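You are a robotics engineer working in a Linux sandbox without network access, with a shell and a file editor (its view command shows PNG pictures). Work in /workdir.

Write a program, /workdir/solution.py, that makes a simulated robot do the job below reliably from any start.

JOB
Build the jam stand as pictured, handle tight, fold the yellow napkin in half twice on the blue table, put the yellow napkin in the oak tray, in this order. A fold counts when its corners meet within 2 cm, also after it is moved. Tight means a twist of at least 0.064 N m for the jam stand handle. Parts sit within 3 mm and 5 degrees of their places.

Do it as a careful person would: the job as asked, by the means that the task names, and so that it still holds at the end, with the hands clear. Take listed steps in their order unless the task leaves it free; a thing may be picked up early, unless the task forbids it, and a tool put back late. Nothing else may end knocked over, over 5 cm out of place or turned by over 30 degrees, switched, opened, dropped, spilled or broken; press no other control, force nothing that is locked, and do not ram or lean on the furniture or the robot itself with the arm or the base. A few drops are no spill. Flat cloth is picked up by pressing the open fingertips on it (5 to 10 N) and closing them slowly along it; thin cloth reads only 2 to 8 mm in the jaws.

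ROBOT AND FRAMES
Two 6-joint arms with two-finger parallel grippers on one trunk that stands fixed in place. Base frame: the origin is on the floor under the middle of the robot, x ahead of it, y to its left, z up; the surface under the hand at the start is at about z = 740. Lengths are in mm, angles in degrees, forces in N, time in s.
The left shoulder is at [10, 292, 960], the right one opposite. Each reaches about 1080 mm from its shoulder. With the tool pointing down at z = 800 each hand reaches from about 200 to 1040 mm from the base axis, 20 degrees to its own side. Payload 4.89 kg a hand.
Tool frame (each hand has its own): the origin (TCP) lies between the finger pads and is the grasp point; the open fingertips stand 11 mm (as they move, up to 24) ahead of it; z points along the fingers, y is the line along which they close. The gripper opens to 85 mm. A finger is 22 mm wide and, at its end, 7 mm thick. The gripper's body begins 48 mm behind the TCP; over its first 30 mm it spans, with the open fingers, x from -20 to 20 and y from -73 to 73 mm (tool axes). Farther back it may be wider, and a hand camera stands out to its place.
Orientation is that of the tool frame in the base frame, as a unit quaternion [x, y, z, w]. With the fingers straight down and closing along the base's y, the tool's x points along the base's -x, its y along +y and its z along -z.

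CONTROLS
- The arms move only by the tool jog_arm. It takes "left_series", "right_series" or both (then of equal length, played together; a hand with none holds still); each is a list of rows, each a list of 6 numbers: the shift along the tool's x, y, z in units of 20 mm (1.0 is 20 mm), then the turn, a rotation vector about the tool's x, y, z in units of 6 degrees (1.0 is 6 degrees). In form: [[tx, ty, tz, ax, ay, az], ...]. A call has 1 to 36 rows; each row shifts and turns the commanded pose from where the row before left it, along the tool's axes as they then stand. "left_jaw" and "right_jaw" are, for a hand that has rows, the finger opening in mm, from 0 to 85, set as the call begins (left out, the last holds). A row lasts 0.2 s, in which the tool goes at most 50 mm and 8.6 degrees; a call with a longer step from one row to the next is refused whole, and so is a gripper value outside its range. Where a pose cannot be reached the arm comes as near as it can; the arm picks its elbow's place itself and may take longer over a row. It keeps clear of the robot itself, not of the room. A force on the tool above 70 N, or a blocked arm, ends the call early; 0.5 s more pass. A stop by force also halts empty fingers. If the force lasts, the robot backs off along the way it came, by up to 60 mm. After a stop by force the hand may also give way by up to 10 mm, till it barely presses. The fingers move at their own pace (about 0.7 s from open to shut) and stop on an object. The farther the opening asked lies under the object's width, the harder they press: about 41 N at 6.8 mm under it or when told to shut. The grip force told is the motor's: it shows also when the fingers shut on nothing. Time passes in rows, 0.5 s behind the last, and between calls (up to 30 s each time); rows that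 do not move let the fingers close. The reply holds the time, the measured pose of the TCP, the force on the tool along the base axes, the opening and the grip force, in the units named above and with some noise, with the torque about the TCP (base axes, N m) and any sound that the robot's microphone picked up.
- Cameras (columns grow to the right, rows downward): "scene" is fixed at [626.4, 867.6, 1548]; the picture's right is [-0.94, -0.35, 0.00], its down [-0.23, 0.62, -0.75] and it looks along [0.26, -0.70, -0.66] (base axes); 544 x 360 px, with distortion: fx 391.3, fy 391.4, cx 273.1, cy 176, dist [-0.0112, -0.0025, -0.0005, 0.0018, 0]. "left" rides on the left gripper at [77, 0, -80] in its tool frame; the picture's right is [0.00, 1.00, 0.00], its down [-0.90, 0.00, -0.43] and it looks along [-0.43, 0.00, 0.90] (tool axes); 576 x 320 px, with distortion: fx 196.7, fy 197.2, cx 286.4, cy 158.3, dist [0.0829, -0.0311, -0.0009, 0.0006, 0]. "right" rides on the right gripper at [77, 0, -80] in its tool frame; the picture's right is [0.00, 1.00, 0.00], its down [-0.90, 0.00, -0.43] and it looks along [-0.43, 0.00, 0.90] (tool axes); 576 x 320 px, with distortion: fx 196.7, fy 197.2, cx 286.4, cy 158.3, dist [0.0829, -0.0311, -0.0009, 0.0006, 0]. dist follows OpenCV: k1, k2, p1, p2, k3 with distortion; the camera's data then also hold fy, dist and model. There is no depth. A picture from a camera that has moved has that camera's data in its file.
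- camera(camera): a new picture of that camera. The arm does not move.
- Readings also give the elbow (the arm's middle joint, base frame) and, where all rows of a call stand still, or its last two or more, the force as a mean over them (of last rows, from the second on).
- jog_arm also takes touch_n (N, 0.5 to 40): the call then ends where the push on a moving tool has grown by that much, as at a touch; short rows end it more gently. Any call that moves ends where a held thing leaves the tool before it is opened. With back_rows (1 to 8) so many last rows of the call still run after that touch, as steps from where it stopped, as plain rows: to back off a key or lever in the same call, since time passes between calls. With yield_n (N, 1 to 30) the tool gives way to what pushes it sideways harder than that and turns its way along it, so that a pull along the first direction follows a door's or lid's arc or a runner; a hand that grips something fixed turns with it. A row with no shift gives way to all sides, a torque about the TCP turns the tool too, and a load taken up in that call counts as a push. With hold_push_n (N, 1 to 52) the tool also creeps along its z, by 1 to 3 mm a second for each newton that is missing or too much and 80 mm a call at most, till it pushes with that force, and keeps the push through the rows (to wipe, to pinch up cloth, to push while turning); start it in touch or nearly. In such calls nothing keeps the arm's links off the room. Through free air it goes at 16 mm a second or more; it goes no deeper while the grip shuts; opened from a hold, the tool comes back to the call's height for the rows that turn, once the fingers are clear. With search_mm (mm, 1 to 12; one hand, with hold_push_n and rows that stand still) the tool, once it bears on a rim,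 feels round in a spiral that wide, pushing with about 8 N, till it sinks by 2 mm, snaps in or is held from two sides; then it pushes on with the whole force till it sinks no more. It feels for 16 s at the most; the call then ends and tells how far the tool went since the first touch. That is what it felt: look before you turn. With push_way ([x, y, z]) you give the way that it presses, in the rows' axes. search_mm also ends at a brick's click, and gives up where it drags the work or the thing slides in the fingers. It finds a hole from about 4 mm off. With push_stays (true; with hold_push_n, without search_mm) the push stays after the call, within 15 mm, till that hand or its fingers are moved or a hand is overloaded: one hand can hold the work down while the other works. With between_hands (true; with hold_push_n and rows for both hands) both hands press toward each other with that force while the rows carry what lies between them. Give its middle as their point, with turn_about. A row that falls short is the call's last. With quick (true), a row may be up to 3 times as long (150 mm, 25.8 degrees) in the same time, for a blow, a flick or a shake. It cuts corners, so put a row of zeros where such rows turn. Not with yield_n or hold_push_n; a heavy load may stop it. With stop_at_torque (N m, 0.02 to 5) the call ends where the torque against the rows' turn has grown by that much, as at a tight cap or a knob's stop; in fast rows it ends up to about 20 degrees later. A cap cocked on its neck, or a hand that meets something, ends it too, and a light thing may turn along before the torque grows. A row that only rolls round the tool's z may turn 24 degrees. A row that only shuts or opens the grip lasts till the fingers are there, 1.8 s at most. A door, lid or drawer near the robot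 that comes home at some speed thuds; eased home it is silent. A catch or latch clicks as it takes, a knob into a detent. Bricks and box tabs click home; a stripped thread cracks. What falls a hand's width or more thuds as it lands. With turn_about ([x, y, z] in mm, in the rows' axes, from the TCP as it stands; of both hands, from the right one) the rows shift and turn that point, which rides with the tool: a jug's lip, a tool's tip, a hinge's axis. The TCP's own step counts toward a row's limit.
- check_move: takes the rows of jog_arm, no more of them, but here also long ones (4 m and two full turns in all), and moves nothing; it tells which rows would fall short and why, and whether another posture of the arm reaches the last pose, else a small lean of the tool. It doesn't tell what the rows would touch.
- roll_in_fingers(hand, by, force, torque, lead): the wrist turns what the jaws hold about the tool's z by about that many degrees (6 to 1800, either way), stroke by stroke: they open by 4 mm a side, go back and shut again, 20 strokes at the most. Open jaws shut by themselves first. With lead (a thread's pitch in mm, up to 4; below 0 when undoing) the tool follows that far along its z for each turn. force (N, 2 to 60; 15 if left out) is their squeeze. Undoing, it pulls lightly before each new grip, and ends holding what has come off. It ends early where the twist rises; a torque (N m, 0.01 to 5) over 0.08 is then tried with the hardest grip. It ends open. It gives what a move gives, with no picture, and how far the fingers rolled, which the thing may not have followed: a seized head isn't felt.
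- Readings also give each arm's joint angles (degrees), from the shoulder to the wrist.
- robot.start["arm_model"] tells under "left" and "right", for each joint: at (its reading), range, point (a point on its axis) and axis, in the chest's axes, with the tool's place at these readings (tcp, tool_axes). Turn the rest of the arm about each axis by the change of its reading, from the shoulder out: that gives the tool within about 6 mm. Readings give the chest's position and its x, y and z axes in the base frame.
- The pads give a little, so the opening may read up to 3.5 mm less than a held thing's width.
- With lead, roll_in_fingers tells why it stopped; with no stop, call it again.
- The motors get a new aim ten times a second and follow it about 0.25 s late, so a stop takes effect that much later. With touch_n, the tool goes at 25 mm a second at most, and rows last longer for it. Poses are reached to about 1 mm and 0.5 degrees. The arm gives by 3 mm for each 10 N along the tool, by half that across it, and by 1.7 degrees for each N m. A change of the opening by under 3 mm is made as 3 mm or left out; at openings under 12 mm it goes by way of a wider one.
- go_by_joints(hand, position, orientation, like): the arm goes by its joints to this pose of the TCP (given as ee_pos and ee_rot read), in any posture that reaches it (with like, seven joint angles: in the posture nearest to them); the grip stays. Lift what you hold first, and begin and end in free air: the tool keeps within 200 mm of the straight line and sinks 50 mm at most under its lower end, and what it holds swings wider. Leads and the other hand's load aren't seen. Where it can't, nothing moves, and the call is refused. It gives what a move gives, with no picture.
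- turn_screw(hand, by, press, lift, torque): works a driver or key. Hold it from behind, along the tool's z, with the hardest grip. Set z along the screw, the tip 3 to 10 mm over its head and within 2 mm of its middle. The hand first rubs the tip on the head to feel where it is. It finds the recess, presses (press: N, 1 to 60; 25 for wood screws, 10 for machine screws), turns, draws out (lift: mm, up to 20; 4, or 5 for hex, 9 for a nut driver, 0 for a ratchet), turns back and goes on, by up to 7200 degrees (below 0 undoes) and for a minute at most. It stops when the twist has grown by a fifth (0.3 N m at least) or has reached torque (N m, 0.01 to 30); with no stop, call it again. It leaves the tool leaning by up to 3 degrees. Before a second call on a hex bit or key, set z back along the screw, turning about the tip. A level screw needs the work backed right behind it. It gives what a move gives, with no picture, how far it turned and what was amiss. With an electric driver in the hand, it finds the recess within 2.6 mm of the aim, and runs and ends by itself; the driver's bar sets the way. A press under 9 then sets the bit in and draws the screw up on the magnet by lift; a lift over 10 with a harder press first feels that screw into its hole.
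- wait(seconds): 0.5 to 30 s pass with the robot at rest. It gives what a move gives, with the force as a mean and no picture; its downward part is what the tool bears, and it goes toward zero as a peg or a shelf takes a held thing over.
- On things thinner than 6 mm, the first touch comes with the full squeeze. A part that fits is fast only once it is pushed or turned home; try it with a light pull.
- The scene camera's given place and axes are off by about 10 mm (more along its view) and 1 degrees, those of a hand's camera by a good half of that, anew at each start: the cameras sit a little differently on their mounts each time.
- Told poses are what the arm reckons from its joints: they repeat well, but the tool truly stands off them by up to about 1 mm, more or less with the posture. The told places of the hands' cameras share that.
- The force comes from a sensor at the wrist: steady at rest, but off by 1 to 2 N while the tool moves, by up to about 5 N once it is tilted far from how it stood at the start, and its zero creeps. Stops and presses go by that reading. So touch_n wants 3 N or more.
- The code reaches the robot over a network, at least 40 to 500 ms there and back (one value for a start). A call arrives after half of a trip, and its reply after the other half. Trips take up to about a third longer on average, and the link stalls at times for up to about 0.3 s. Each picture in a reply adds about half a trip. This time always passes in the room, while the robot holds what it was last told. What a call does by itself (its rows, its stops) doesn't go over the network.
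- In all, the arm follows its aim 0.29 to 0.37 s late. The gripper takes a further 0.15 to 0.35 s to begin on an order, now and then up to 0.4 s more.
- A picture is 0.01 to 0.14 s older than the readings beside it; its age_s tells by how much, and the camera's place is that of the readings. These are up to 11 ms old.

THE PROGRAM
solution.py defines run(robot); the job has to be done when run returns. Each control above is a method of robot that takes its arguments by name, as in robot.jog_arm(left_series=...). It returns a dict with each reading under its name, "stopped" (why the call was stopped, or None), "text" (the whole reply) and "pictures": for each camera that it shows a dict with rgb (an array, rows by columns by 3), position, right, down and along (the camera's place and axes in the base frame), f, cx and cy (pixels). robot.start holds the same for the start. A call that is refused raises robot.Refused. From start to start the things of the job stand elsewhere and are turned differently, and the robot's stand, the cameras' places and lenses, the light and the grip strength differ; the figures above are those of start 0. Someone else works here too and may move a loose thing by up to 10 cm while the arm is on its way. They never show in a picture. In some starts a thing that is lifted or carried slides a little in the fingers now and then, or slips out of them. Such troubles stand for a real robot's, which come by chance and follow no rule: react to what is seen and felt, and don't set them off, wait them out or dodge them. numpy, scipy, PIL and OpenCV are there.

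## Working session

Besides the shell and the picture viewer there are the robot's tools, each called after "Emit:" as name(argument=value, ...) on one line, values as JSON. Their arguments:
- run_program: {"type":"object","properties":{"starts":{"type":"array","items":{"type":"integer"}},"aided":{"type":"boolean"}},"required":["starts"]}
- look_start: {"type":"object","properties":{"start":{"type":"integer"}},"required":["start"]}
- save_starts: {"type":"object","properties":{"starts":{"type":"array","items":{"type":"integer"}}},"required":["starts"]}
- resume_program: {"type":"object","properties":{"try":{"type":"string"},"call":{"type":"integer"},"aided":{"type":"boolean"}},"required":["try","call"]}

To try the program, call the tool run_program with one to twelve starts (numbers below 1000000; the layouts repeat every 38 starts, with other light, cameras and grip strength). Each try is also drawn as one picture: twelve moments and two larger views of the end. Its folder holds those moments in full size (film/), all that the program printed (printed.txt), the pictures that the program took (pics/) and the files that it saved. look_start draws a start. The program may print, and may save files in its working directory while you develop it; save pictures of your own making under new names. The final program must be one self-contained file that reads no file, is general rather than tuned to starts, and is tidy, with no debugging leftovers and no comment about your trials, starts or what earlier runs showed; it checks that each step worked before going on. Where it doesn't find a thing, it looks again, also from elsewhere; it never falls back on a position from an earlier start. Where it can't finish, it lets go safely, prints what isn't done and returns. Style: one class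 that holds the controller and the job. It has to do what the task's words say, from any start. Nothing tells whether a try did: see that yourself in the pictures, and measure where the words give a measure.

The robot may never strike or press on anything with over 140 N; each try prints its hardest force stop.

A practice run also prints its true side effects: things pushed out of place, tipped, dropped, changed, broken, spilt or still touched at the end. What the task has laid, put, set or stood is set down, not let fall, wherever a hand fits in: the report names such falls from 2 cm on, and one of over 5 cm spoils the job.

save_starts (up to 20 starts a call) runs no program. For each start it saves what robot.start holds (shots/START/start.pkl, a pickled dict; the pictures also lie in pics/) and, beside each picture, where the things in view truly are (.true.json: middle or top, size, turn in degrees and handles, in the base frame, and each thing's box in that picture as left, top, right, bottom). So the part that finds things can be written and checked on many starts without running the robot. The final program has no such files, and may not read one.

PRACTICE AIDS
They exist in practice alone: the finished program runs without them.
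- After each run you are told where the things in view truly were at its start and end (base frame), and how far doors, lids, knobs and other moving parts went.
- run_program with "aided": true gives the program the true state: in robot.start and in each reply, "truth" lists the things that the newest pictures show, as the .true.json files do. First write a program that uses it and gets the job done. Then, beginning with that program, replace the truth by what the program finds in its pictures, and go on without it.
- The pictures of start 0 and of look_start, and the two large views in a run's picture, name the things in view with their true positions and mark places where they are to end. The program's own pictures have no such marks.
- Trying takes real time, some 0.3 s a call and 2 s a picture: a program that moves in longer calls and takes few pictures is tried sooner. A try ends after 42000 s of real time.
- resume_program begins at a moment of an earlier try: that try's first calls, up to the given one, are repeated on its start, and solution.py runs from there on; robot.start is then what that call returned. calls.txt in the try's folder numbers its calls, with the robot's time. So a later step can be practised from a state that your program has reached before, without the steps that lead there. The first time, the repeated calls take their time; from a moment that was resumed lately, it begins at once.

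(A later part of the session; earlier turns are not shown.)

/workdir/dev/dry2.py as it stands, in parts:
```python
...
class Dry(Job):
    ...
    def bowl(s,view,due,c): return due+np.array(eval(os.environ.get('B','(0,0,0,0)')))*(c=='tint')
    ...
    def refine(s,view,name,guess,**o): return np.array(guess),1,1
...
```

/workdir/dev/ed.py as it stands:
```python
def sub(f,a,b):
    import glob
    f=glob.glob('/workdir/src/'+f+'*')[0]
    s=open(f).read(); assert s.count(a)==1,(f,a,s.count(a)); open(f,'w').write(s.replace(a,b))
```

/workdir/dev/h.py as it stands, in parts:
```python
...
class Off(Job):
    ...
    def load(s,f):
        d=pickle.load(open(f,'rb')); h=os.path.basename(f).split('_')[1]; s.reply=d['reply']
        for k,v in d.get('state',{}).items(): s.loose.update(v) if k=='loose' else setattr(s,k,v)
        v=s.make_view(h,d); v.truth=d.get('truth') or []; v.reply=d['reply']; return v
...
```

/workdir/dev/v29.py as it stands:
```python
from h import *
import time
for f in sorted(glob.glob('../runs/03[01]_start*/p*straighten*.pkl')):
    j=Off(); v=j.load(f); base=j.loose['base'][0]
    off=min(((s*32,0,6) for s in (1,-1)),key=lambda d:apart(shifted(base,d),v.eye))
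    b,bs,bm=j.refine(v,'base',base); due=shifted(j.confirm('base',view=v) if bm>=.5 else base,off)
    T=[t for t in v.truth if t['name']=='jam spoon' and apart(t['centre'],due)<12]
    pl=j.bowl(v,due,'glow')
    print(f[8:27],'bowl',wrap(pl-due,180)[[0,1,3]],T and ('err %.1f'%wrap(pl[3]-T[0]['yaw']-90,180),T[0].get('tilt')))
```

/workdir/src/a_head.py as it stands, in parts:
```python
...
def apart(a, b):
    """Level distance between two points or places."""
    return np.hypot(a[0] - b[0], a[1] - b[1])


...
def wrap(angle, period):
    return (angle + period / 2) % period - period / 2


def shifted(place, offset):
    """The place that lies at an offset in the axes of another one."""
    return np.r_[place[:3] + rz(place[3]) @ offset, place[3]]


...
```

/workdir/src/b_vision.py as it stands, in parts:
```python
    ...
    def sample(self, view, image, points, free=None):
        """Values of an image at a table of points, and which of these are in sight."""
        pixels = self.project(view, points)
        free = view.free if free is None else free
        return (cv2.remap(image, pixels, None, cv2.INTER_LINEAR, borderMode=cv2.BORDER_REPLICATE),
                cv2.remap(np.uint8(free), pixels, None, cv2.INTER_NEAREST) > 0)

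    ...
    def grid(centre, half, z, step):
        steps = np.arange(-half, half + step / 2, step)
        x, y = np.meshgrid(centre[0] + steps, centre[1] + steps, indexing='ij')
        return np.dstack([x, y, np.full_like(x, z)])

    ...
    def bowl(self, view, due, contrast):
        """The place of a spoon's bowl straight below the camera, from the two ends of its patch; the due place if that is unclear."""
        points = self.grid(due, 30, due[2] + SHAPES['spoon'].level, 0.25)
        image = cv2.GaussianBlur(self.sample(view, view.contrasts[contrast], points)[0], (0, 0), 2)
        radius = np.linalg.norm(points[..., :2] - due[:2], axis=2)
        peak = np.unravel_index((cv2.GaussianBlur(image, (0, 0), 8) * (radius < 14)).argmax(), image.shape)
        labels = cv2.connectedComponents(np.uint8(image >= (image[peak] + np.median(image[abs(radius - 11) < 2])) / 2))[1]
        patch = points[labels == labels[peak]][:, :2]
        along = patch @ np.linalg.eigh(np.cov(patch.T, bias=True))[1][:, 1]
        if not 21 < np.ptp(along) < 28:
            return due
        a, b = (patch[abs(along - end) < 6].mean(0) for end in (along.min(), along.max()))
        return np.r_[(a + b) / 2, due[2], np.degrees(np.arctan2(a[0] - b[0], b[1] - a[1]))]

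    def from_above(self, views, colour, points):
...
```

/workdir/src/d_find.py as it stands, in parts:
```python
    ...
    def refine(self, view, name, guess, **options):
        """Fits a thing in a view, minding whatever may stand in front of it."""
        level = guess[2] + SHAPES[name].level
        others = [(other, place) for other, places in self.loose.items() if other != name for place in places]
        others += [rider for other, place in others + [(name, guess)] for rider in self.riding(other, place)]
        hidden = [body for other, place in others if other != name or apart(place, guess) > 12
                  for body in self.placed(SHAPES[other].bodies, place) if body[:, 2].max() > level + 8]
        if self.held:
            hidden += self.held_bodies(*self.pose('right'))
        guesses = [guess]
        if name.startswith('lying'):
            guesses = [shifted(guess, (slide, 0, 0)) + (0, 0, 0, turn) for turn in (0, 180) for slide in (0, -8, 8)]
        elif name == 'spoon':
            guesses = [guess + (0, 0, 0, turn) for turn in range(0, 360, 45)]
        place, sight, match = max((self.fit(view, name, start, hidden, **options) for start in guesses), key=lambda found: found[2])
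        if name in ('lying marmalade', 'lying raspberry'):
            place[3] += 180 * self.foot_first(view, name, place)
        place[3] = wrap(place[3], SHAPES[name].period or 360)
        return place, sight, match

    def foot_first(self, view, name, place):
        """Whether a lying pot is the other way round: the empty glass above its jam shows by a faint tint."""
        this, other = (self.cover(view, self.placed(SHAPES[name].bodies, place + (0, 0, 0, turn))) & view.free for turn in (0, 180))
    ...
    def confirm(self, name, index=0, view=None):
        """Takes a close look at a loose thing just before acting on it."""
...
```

```bash
cd /workdir/dev; cat > v30.py <<'E'
from h import *
ims=[]
for f in sorted(glob.glob('../runs/032_start*/p*stance*.pkl')):
    j=Off(); v=j.load(f)
    carrier='base' if 'straighten' in f else 'block'
    base=j.loose[carrier][0]
    off=min(((s*(32 if carrier=='base' else 26),0,6) for s in (1,-1)),key=lambda d:apart(shifted(base,d),v.eye))
    b,bs,bm=j.refine(v,carrier,base); due=shifted(j.confirm(carrier,view=v) if bm>=.5 else base,off)
    T=[t for t in v.truth if t['name']=='jam spoon' and apart(t['centre'],due)<25]
    pl=j.bowl(v,due,'glow' if carrier=='base' else 'tint')
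    bad = pl is due
    print(f[8:27],carrier,'BAD' if bad else '   ','bowl',wrap(pl-due,180)[[0,1,3]],T and ('err %.1f'%wrap(pl[3]-T[0]['yaw']-90,180),T[0].get('tilt')))
    if bad:
        pts=j.grid(due,30,due[2]+99,0.25)
        rgb=j.sample(v,v.rgb,pts)[0]; c=j.sample(v,v.contrasts['glow' if carrier=='base' else 'tint'],pts)[0]
        c=np.clip((c-c.min())/(c.max()-c.min())*255,0,255)
        ims.append(np.vstack([rgb,np.dstack([c]*3)]).astype(np.uint8))
from PIL import Image
Image.fromarray(np.hstack(ims)).resize((len(ims)*241*3//2,482*3//2)).save('/tmp/o.png')
E
python v30.py
```

```text
032_start1002/p129_ block BAD bowl [0. 0. 0.] ('err 0.2', 0)
032_start1002/p142_ base     bowl [-0.65  0.22  0.27] ('err 0.8', 0)
032_start1002/p147_ block BAD bowl [0. 0. 0.] ('err 0.2', 0)
032_start1002/p161_ block BAD bowl [0. 0. 0.] ('err 55.2', 8)
032_start1002/p174_ block     bowl [-12.69   0.36 -72.29] ('err -12.3', 7)
032_start1002/p187_ base BAD bowl [0. 0. 0.] ('err -12.5', 0)
032_start1003/p119_ block     bowl [-1.29  0.    1.44] ('err 1.5', 0)
032_start1003/p132_ base     bowl [-1.37 -0.73  0.23] ('err -0.1', 0)
032_start1003/p137_ block     bowl [-1.11 -0.32  0.33] ('err 0.3', 0)
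032_start1003/p183_ base     bowl [ 0.69 -1.46 12.13] ('err -0.5', 0)
032_start1003/p191_ base     bowl [ 0.73 -0.61  0.03] ('err 0.5', 0)
032_start1012/p127_ block     bowl [-1.88  0.44 -0.49] ('err -0.2', 0)
032_start1012/p140_ base     bowl [-1.13  0.57  0.39] ('err -0.3', 1)
032_start1012/p145_ block     bowl [-1.54  0.39 -0.24] ('err 0.2', 0)
032_start1012/p196_ block BAD bowl [0. 0. 0.] ('err 1.8', 1)
032_start1012/p209_ base     bowl [-1.99 -0.51 -0.63] ('err 0.9', 0)
032_start1013/p121_ block     bowl [-0.97  0.24  1.86] ('err 1.6', 0)
032_start1013/p134_ base     bowl [-0.93 -0.13  0.35] ('err 0.4', 0)
032_start1013/p139_ block     bowl [-0.61  0.17  1.55] ('err 1.2', 0)
032_start1013/p152_ base     bowl [-1.03 -0.4   1.22] ('err 1.3', 0)
032_start1014/p119_ block BAD bowl [0. 0. 0.] ('err -0.1', 0)
032_start1014/p170_ block BAD bowl [0. 0. 0.] ('err 4.2', 0)
032_start1014/p183_ base     bowl [-1.39  0.73 -4.15] ('err 0.5', 0)
032_start1014/p191_ base     bowl [-1.83  0.28 -1.07] ('err -0.5', 0)
032_start1014/p196_ block     bowl [-0.22 -0.18 -0.44] ('err -0.1', 0)
032_start1014/p209_ base     bowl [-1.62  0.55 -0.97] ('err -0.4', 0)
032_start1015/p107_ block     bowl [-1.55  0.74  2.2 ] ('err 1.8', 0)
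032_start1015/p139_ block BAD bowl [0. 0. 0.] []
032_start1015/p150_ block BAD bowl [0. 0. 0.] []
032_start1015/p163_ block BAD bowl [0. 0. 0.] []
032_start1015/p178_ block BAD bowl [0. 0. 0.] []
032_start1016/p101_ block BAD bowl [0. 0. 0.] ('err 0.4', 0)
032_start1016/p150_ block BAD bowl [0. 0. 0.] ('err 0.3', 0)
032_start1016/p163_ base     bowl [-0.73 -0.09  0.19] ('err 0.4', 0)
032_start1017/p129_ block     bowl [-1.03  0.53  2.65] ('err 2.1', 0)
032_start1017/p142_ base     bowl [-0.32  0.28 -0.76] ('err -0.4', 1)
032_start1017/p147_ block     bowl [-0.83  0.68  2.02] ('err 1.6', 0)
032_start1017/p160_ base     bowl [-1.27  0.64 -1.39] ('err -1.1', 0)
032_start1018/p115_ block     bowl [-0.73 -0.18  0.05] ('err -0.2', 0)
032_start1019/p101_ block     bowl [-1.41 -0.1  -0.15] ('err -0.5', 0)
032_start1019/p152_ block     bowl [-0.85 -0.63  4.01] ('err 1.4', 0)
032_start1019/p165_ base     bowl [-1.68  1.01 -1.27] ('err 0.5', 0)
032_start1019/p170_ block     bowl [-1.1   0.16  0.39] ('err 0.8', 0)
032_start1019/p183_ base     bowl [-2.26  1.29 -0.39] ('err -0.6', 0)
032_start1020/p113_ block     bowl [-1.21  0.05  1.54] ('err 1.9', 0)
032_start1020/p126_ base     bowl [-1.66 -0.42 -0.56] ('err -0.0', 0)
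032_start1020/p131_ block     bowl [-1.22 -0.04  1.27] ('err 1.7', 0)
032_start1020/p182_ block     bowl [-1.83 -0.87  1.28] ('err -0.5', 0)
032_start1020/p195_ base     bowl [-1.17 -0.6   1.69] ('err -0.7', 0)
032_start1021/p113_ block BAD bowl [0. 0. 0.] ('err -0.0', 0)
```

View /tmp/o.png

```text
read_image /tmp/o.png failed: ret.returncode=1, ret.stderr=b'convert: the picture is 5061x723 pixels; each side may be at most 4096\n'
```

```bash
cd /workdir/dev; sed -i 's#^Image.fromarray.*#ims+= [ims[0]*0]*(-len(ims)%7); Image.fromarray(np.vstack([np.hstack(ims[k:k+7]) for k in range(0,len(ims),7)])).save("/tmp/o.png")#' v30.py; python v30.py | grep BAD
```

```text
032_start1002/p129_ block BAD bowl [0. 0. 0.] ('err 0.2', 0)
032_start1002/p147_ block BAD bowl [0. 0. 0.] ('err 0.2', 0)
032_start1002/p161_ block BAD bowl [0. 0. 0.] ('err 55.2', 8)
032_start1002/p187_ base BAD bowl [0. 0. 0.] ('err -12.5', 0)
032_start1012/p196_ block BAD bowl [0. 0. 0.] ('err 1.8', 1)
032_start1014/p119_ block BAD bowl [0. 0. 0.] ('err -0.1', 0)
032_start1014/p170_ block BAD bowl [0. 0. 0.] ('err 4.2', 0)
032_start1015/p139_ block BAD bowl [0. 0. 0.] []
032_start1015/p150_ block BAD bowl [0. 0. 0.] []
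032_start1015/p163_ block BAD bowl [0. 0. 0.] []
032_start1015/p178_ block BAD bowl [0. 0. 0.] []
032_start1016/p101_ block BAD bowl [0. 0. 0.] ('err 0.4', 0)
032_start1016/p150_ block BAD bowl [0. 0. 0.] ('err 0.3', 0)
032_start1021/p113_ block BAD bowl [0. 0. 0.] ('err -0.0', 0)
```

View /tmp/o.png

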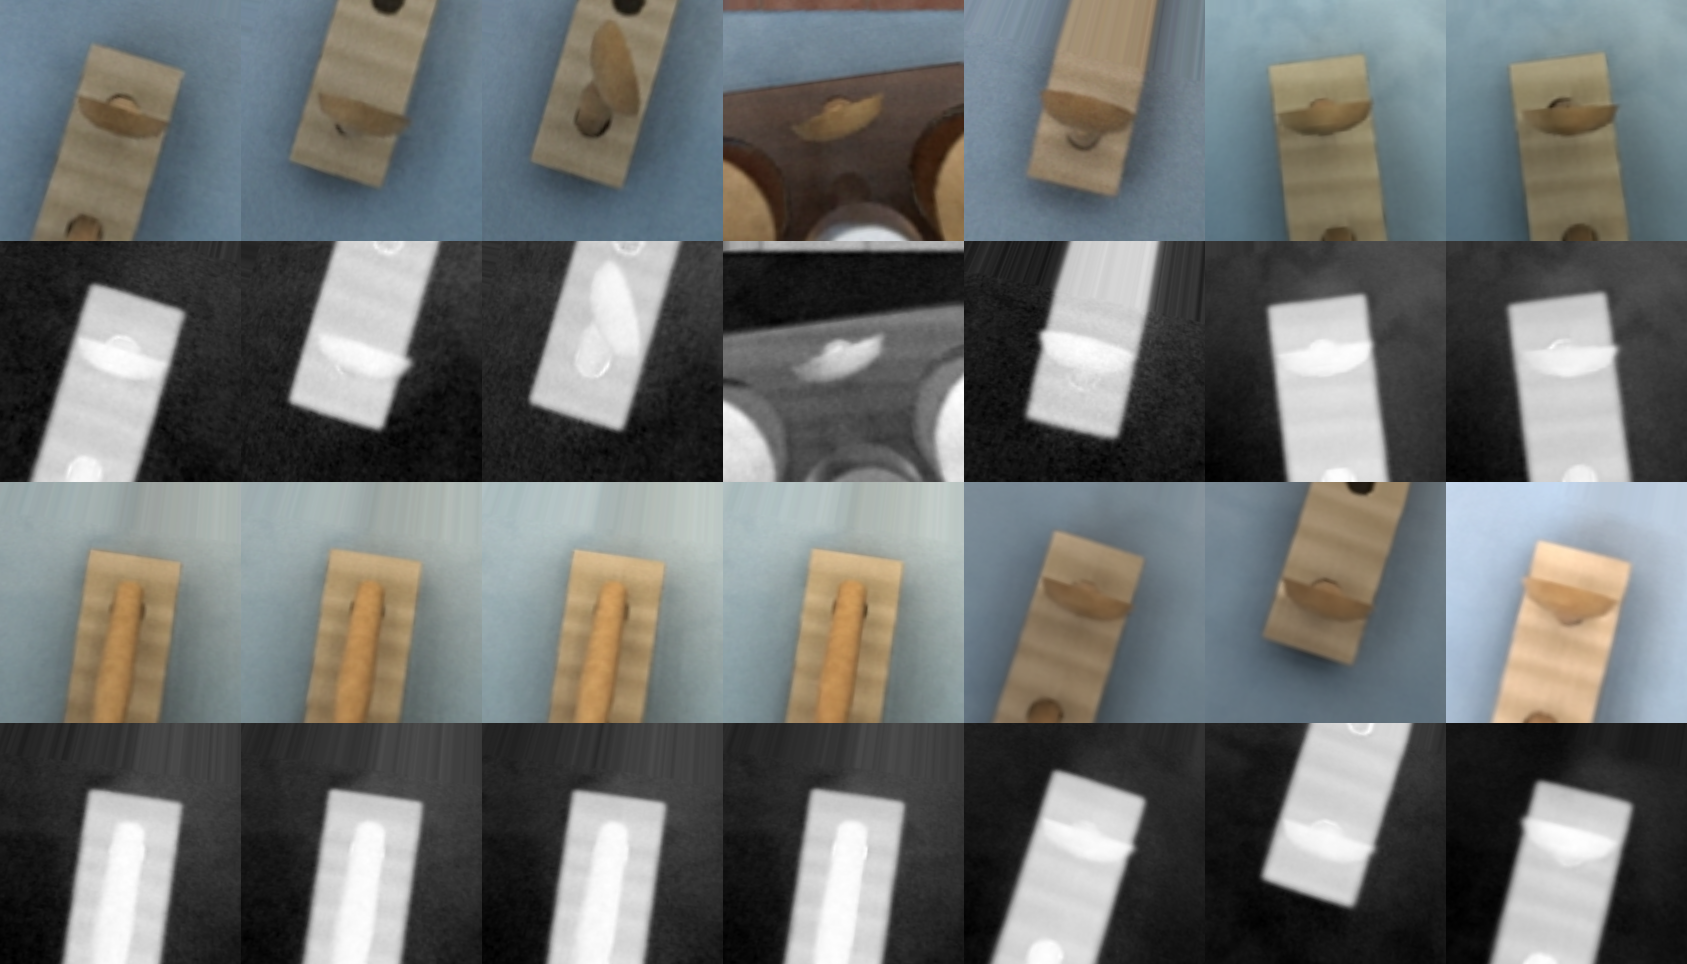

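```bash
cd /workdir/dev; cat > e60.py <<'E'
from ed import sub
sub('b_', '''        radius = np.linalg.norm(points[..., :2] - due[:2], axis=2)
        peak = np.unravel_index((cv2.GaussianBlur(image, (0, 0), 8) * (radius < 14)).argmax(), image.shape)
        labels = cv2.connectedComponents(np.uint8(image >= (image[peak] + np.median(image[abs(radius - 11) < 2])) / 2))[1]
        patch = points[labels == labels[peak]][:, :2]
        along = patch @ np.linalg.eigh(np.cov(patch.T, bias=True))[1][:, 1]
        if not 21 < np.ptp(along) < 28:
            return due
        a, b = (patch[abs(along - end) < 6].mean(0) for end in (along.min(), along.max()))
        return np.r_[(a + b) / 2, due[2], np.degrees(np.arctan2(a[0] - b[0], b[1] - a[1]))]
''', '''        near = np.linalg.norm(points[..., :2] - due[:2], axis=2) < 14
        peak, found = np.unravel_index((cv2.GaussianBlur(image, (0, 0), 8) * near).argmax(), image.shape), []
        for level in np.linspace(np.percentile(image, 75), image[peak], 30):
            labels = cv2.connectedComponents(np.uint8(image >= level))[1]
            patch = points[labels == labels[peak]][:, :2]
            across, along = (patch @ np.linalg.eigh(np.cov(patch.T, bias=True))[1]).T
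            if 21 < np.ptp(along) < 28 and np.ptp(across) < 16:
                a, b = (patch[abs(along - end) < 6].mean(0) for end in (along.min(), along.max()))
                found.append(np.r_[(a + b) / 2, due[2], np.degrees(np.arctan2(a[0] - b[0], b[1] - a[1]))])
        return found[len(found) // 2] if found else due
''')
E
python e60.py; sed -i 's#^ims+=.*#pass#' v30.py; python v30.py; python v29.py | awk '{print}' | tail -60
```

```text
032_start1002/p129_ block     bowl [-0.61 -0.    0.28] ('err 0.5', 0)
032_start1002/p142_ base     bowl [-0.65  0.26  0.18] ('err 0.7', 0)
032_start1002/p147_ block     bowl [-1.81 -0.85 -2.55] ('err -2.4', 0)
032_start1002/p161_ block     bowl [-13.19   3.56 -59.2 ] ('err -4.0', 8)
032_start1002/p174_ block     bowl [-12.79   0.39 -72.16] ('err -12.2', 7)
032_start1002/p187_ base     bowl [-0.85 -0.11 13.39] ('err 0.9', 0)
032_start1003/p119_ block     bowl [-1.34 -0.14  1.67] ('err 1.7', 0)
032_start1003/p132_ base     bowl [-1.36 -0.62 -0.04] ('err -0.4', 0)
032_start1003/p137_ block     bowl [-1.11 -0.33  0.23] ('err 0.2', 0)
032_start1003/p183_ base     bowl [ 0.71 -1.5  12.11] ('err -0.5', 0)
032_start1003/p191_ base     bowl [ 0.74 -0.6  -0.08] ('err 0.4', 0)
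032_start1012/p127_ block     bowl [-1.8   0.44 -0.66] ('err -0.3', 0)
032_start1012/p140_ base     bowl [-1.12  0.58  0.27] ('err -0.4', 1)
032_start1012/p145_ block     bowl [-1.43  0.43 -0.46] ('err 0.0', 0)
032_start1012/p196_ block     bowl [-2.29  0.57 -1.23] ('err 0.6', 1)
032_start1012/p209_ base     bowl [-2.   -0.52 -0.7 ] ('err 0.9', 0)
032_start1013/p121_ block     bowl [-1.02  0.28  2.05] ('err 1.7', 0)
032_start1013/p134_ base     bowl [-0.95 -0.11  0.26] ('err 0.3', 0)
032_start1013/p139_ block     bowl [-0.65  0.16  1.9 ] ('err 1.6', 0)
032_start1013/p152_ base     bowl [-1.01 -0.39  1.11] ('err 1.2', 0)
032_start1014/p119_ block     bowl [-1.01 -0.03  1.2 ] ('err 1.1', 0)
032_start1014/p170_ block     bowl [-0.7   0.5  -4.75] ('err -0.5', 0)
032_start1014/p183_ base     bowl [-1.36  0.6  -4.25] ('err 0.4', 0)
032_start1014/p191_ base     bowl [-1.76  0.2  -1.  ] ('err -0.4', 0)
032_start1014/p196_ block     bowl [-0.27 -0.21 -0.02] ('err 0.3', 0)
032_start1014/p209_ base     bowl [-1.61  0.4  -0.67] ('err -0.1', 0)
032_start1015/p107_ block     bowl [-1.53  0.76  2.09] ('err 1.6', 0)
032_start1015/p139_ block BAD bowl [0. 0. 0.] []
032_start1015/p150_ block BAD bowl [0. 0. 0.] []
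032_start1015/p163_ block BAD bowl [0. 0. 0.] []
032_start1015/p178_ block BAD bowl [0. 0. 0.] []
032_start1016/p101_ block     bowl [-0.73 -0.04 -0.24] ('err 0.1', 0)
032_start1016/p150_ block     bowl [-0.78 -0.08  2.02] ('err 2.3', 0)
032_start1016/p163_ base     bowl [-0.75 -0.17  0.02] ('err 0.3', 0)
032_start1017/p129_ block     bowl [-1.07  0.54  2.72] ('err 2.1', 0)
032_start1017/p142_ base     bowl [-0.31  0.22 -0.95] ('err -0.5', 1)
032_start1017/p147_ block     bowl [-0.93  0.67  1.87] ('err 1.4', 0)
032_start1017/p160_ base     bowl [-1.2   0.7  -0.89] ('err -0.6', 0)
032_start1018/p115_ block     bowl [-0.75 -0.39  0.22] ('err -0.0', 0)
032_start1019/p101_ block     bowl [-1.42 -0.23  0.35] ('err 0.0', 0)
032_start1019/p152_ block     bowl [-0.87 -0.79  4.41] ('err 1.8', 0)
032_start1019/p165_ base     bowl [-1.67  0.76 -1.35] ('err 0.4', 0)
032_start1019/p170_ block     bowl [-1.11 -0.06  0.24] ('err 0.7', 0)
032_start1019/p183_ base     bowl [-2.25  1.26 -0.21] ('err -0.4', 0)
032_start1020/p113_ block     bowl [-1.22 -0.14  1.67] ('err 2.0', 0)
032_start1020/p126_ base     bowl [-1.67 -0.41 -0.38] ('err 0.1', 0)
032_start1020/p131_ block     bowl [-1.22 -0.15  1.12] ('err 1.5', 0)
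032_start1020/p182_ block     bowl [-1.77 -0.8   2.05] ('err 0.3', 0)
032_start1020/p195_ base     bowl [-1.16 -0.56  1.69] ('err -0.7', 0)
032_start1021/p113_ block     bowl [-1.03  1.23  2.27] ('err 2.3', 0)
030_start34/p188_ri bowl [ -1.27  -0.32 -17.03] ('err 1.2', 0)
030_start34/p204_ri bowl [-2.05 -0.28 -4.63] ('err -0.4', 0)
030_start34/p212_ri bowl [-1.25 -0.24 -1.67] ('err -0.4', 0)
030_start35/p180_ri bowl [-0.69  0.02  2.92] ('err -1.7', 0)
030_start35/p188_ri bowl [-0.27  0.01 -0.95] ('err -1.6', 1)
030_start35/p204_ri bowl [ -1.25   0.39 -20.52] ('err 2.0', 0)
030_start35/p212_ri bowl [-1.09  0.81 -1.14] ('err -0.7', 0)
030_start51/p194_ri bowl [-17.69  -4.02 -28.78] []
030_start63/p139_ri bowl [-2.31  0.69  4.51] ('err 0.7', 1)
030_start63/p147_ri bowl [-2.16  0.14 -0.19] ('err 1.0', 0)
030_start64/p149_ri bowl [-1.59  0.54 -0.16] ('err -0.1', 0)
030_start66/p184_ri bowl [-1.59 -0.55  7.33] ('err -0.6', 0)
030_start66/p192_ri bowl [-2.25  0.44 -0.14] ('err -0.1', 1)
030_start70/p138_ri bowl [-2.32  0.08  3.13] ('err -1.1', 0)
030_start70/p146_ri bowl [-1.53 -0.48 -1.25] ('err -0.5', 0)
030_start70/p189_ri bowl [ 0.53 -1.09 -1.86] ('err -0.2', 0)
031_start1000/p118_ bowl [-1.   -0.08  0.34] []
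031_start1000/p134_ bowl [-0.97 -0.43 -0.07] []
031_start1001/p116_ bowl [-1.23  0.52  0.41] []
031_start1001/p132_ bowl [-1.53 -0.87 -0.12] []
031_start1002/p147_ bowl [-0.13  0.32 -1.12] []
031_start1002/p155_ bowl [-0.51  0.54 11.7 ] []
031_start1002/p163_ bowl [ -0.56  -0.12 -10.55] []
031_start1002/p185_ bowl [-1.07 -0.01  0.81] []
031_start1003/p138_ bowl [-1.17 -0.8  -0.76] []
031_start1003/p154_ bowl [-1.52  0.71  0.55] []
031_start1004/p114_ bowl [-1.26 -0.36 -1.3 ] []
031_start1004/p130_ bowl [-1.46  0.41 -0.56] []
031_start1005/p112_ bowl [-2.18 -0.45 -0.5 ] []
031_start1005/p128_ bowl [-0.79 -0.33 -0.83] []
031_start1006/p112_ bowl [-1.32  1.11  0.35] []
031_start1006/p128_ bowl [-0.93  1.28  0.19] []
031_start1007/p119_ bowl [-1.75  0.45 -0.33] []
031_start1007/p135_ bowl [-1.59 -0.03 -2.01] []
031_start1008/p114_ bowl [-1.14 -0.04 -0.94] []
031_start1008/p122_ bowl [-0.1  -0.52 14.77] []
031_start1008/p130_ bowl [-0.76  0.18 -2.14] []
031_start1008/p146_ bowl [-1.87 -0.36 -0.24] []
031_start1009/p116_ bowl [-1.16 -0.4  -0.35] []
031_start1009/p132_ bowl [-1.83 -0.07 -0.87] []
031_start1010/p139_ bowl [-2.    0.65 -0.38] []
031_start1010/p155_ bowl [-2.41  0.36 -1.3 ] []
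031_start1011/p112_ bowl [-2.07  0.07  0.01] []
031_start1011/p128_ bowl [-2.75 -0.15 -0.55] []
```

```bash
cd /workdir; python - <<'E'
import re
p='src/d_find.py'; s=open(p).read(); s=s.replace("        return place\n\n\n    def stance","        return place\n\n    def stance"); open(p,'w').write(s)
E
tail -c 200 src/d_find.py | cat -A | tail -3; head -3 src/e_stand.py | cat -A; dev/build.sh; awk 'length>120' src/*.py | wc -l; rm -rf /tmp/src_033; cp -r src /tmp/src_033
```

```text
ap(place[3] - due[3], 180), np.degrees(apart(place, due) / SHAPES['spoon'].level)$
        return spin(np.cross(UP, (place - due)[:3]), lean) if lean > 2.4 else np.eye(3), turned * (abs(turned) > 3.5)$
    # ---- Taking and setting parts ----$
$
    def grip(self, name, foot, axes, width, source):$
1333 solution.py
40
```

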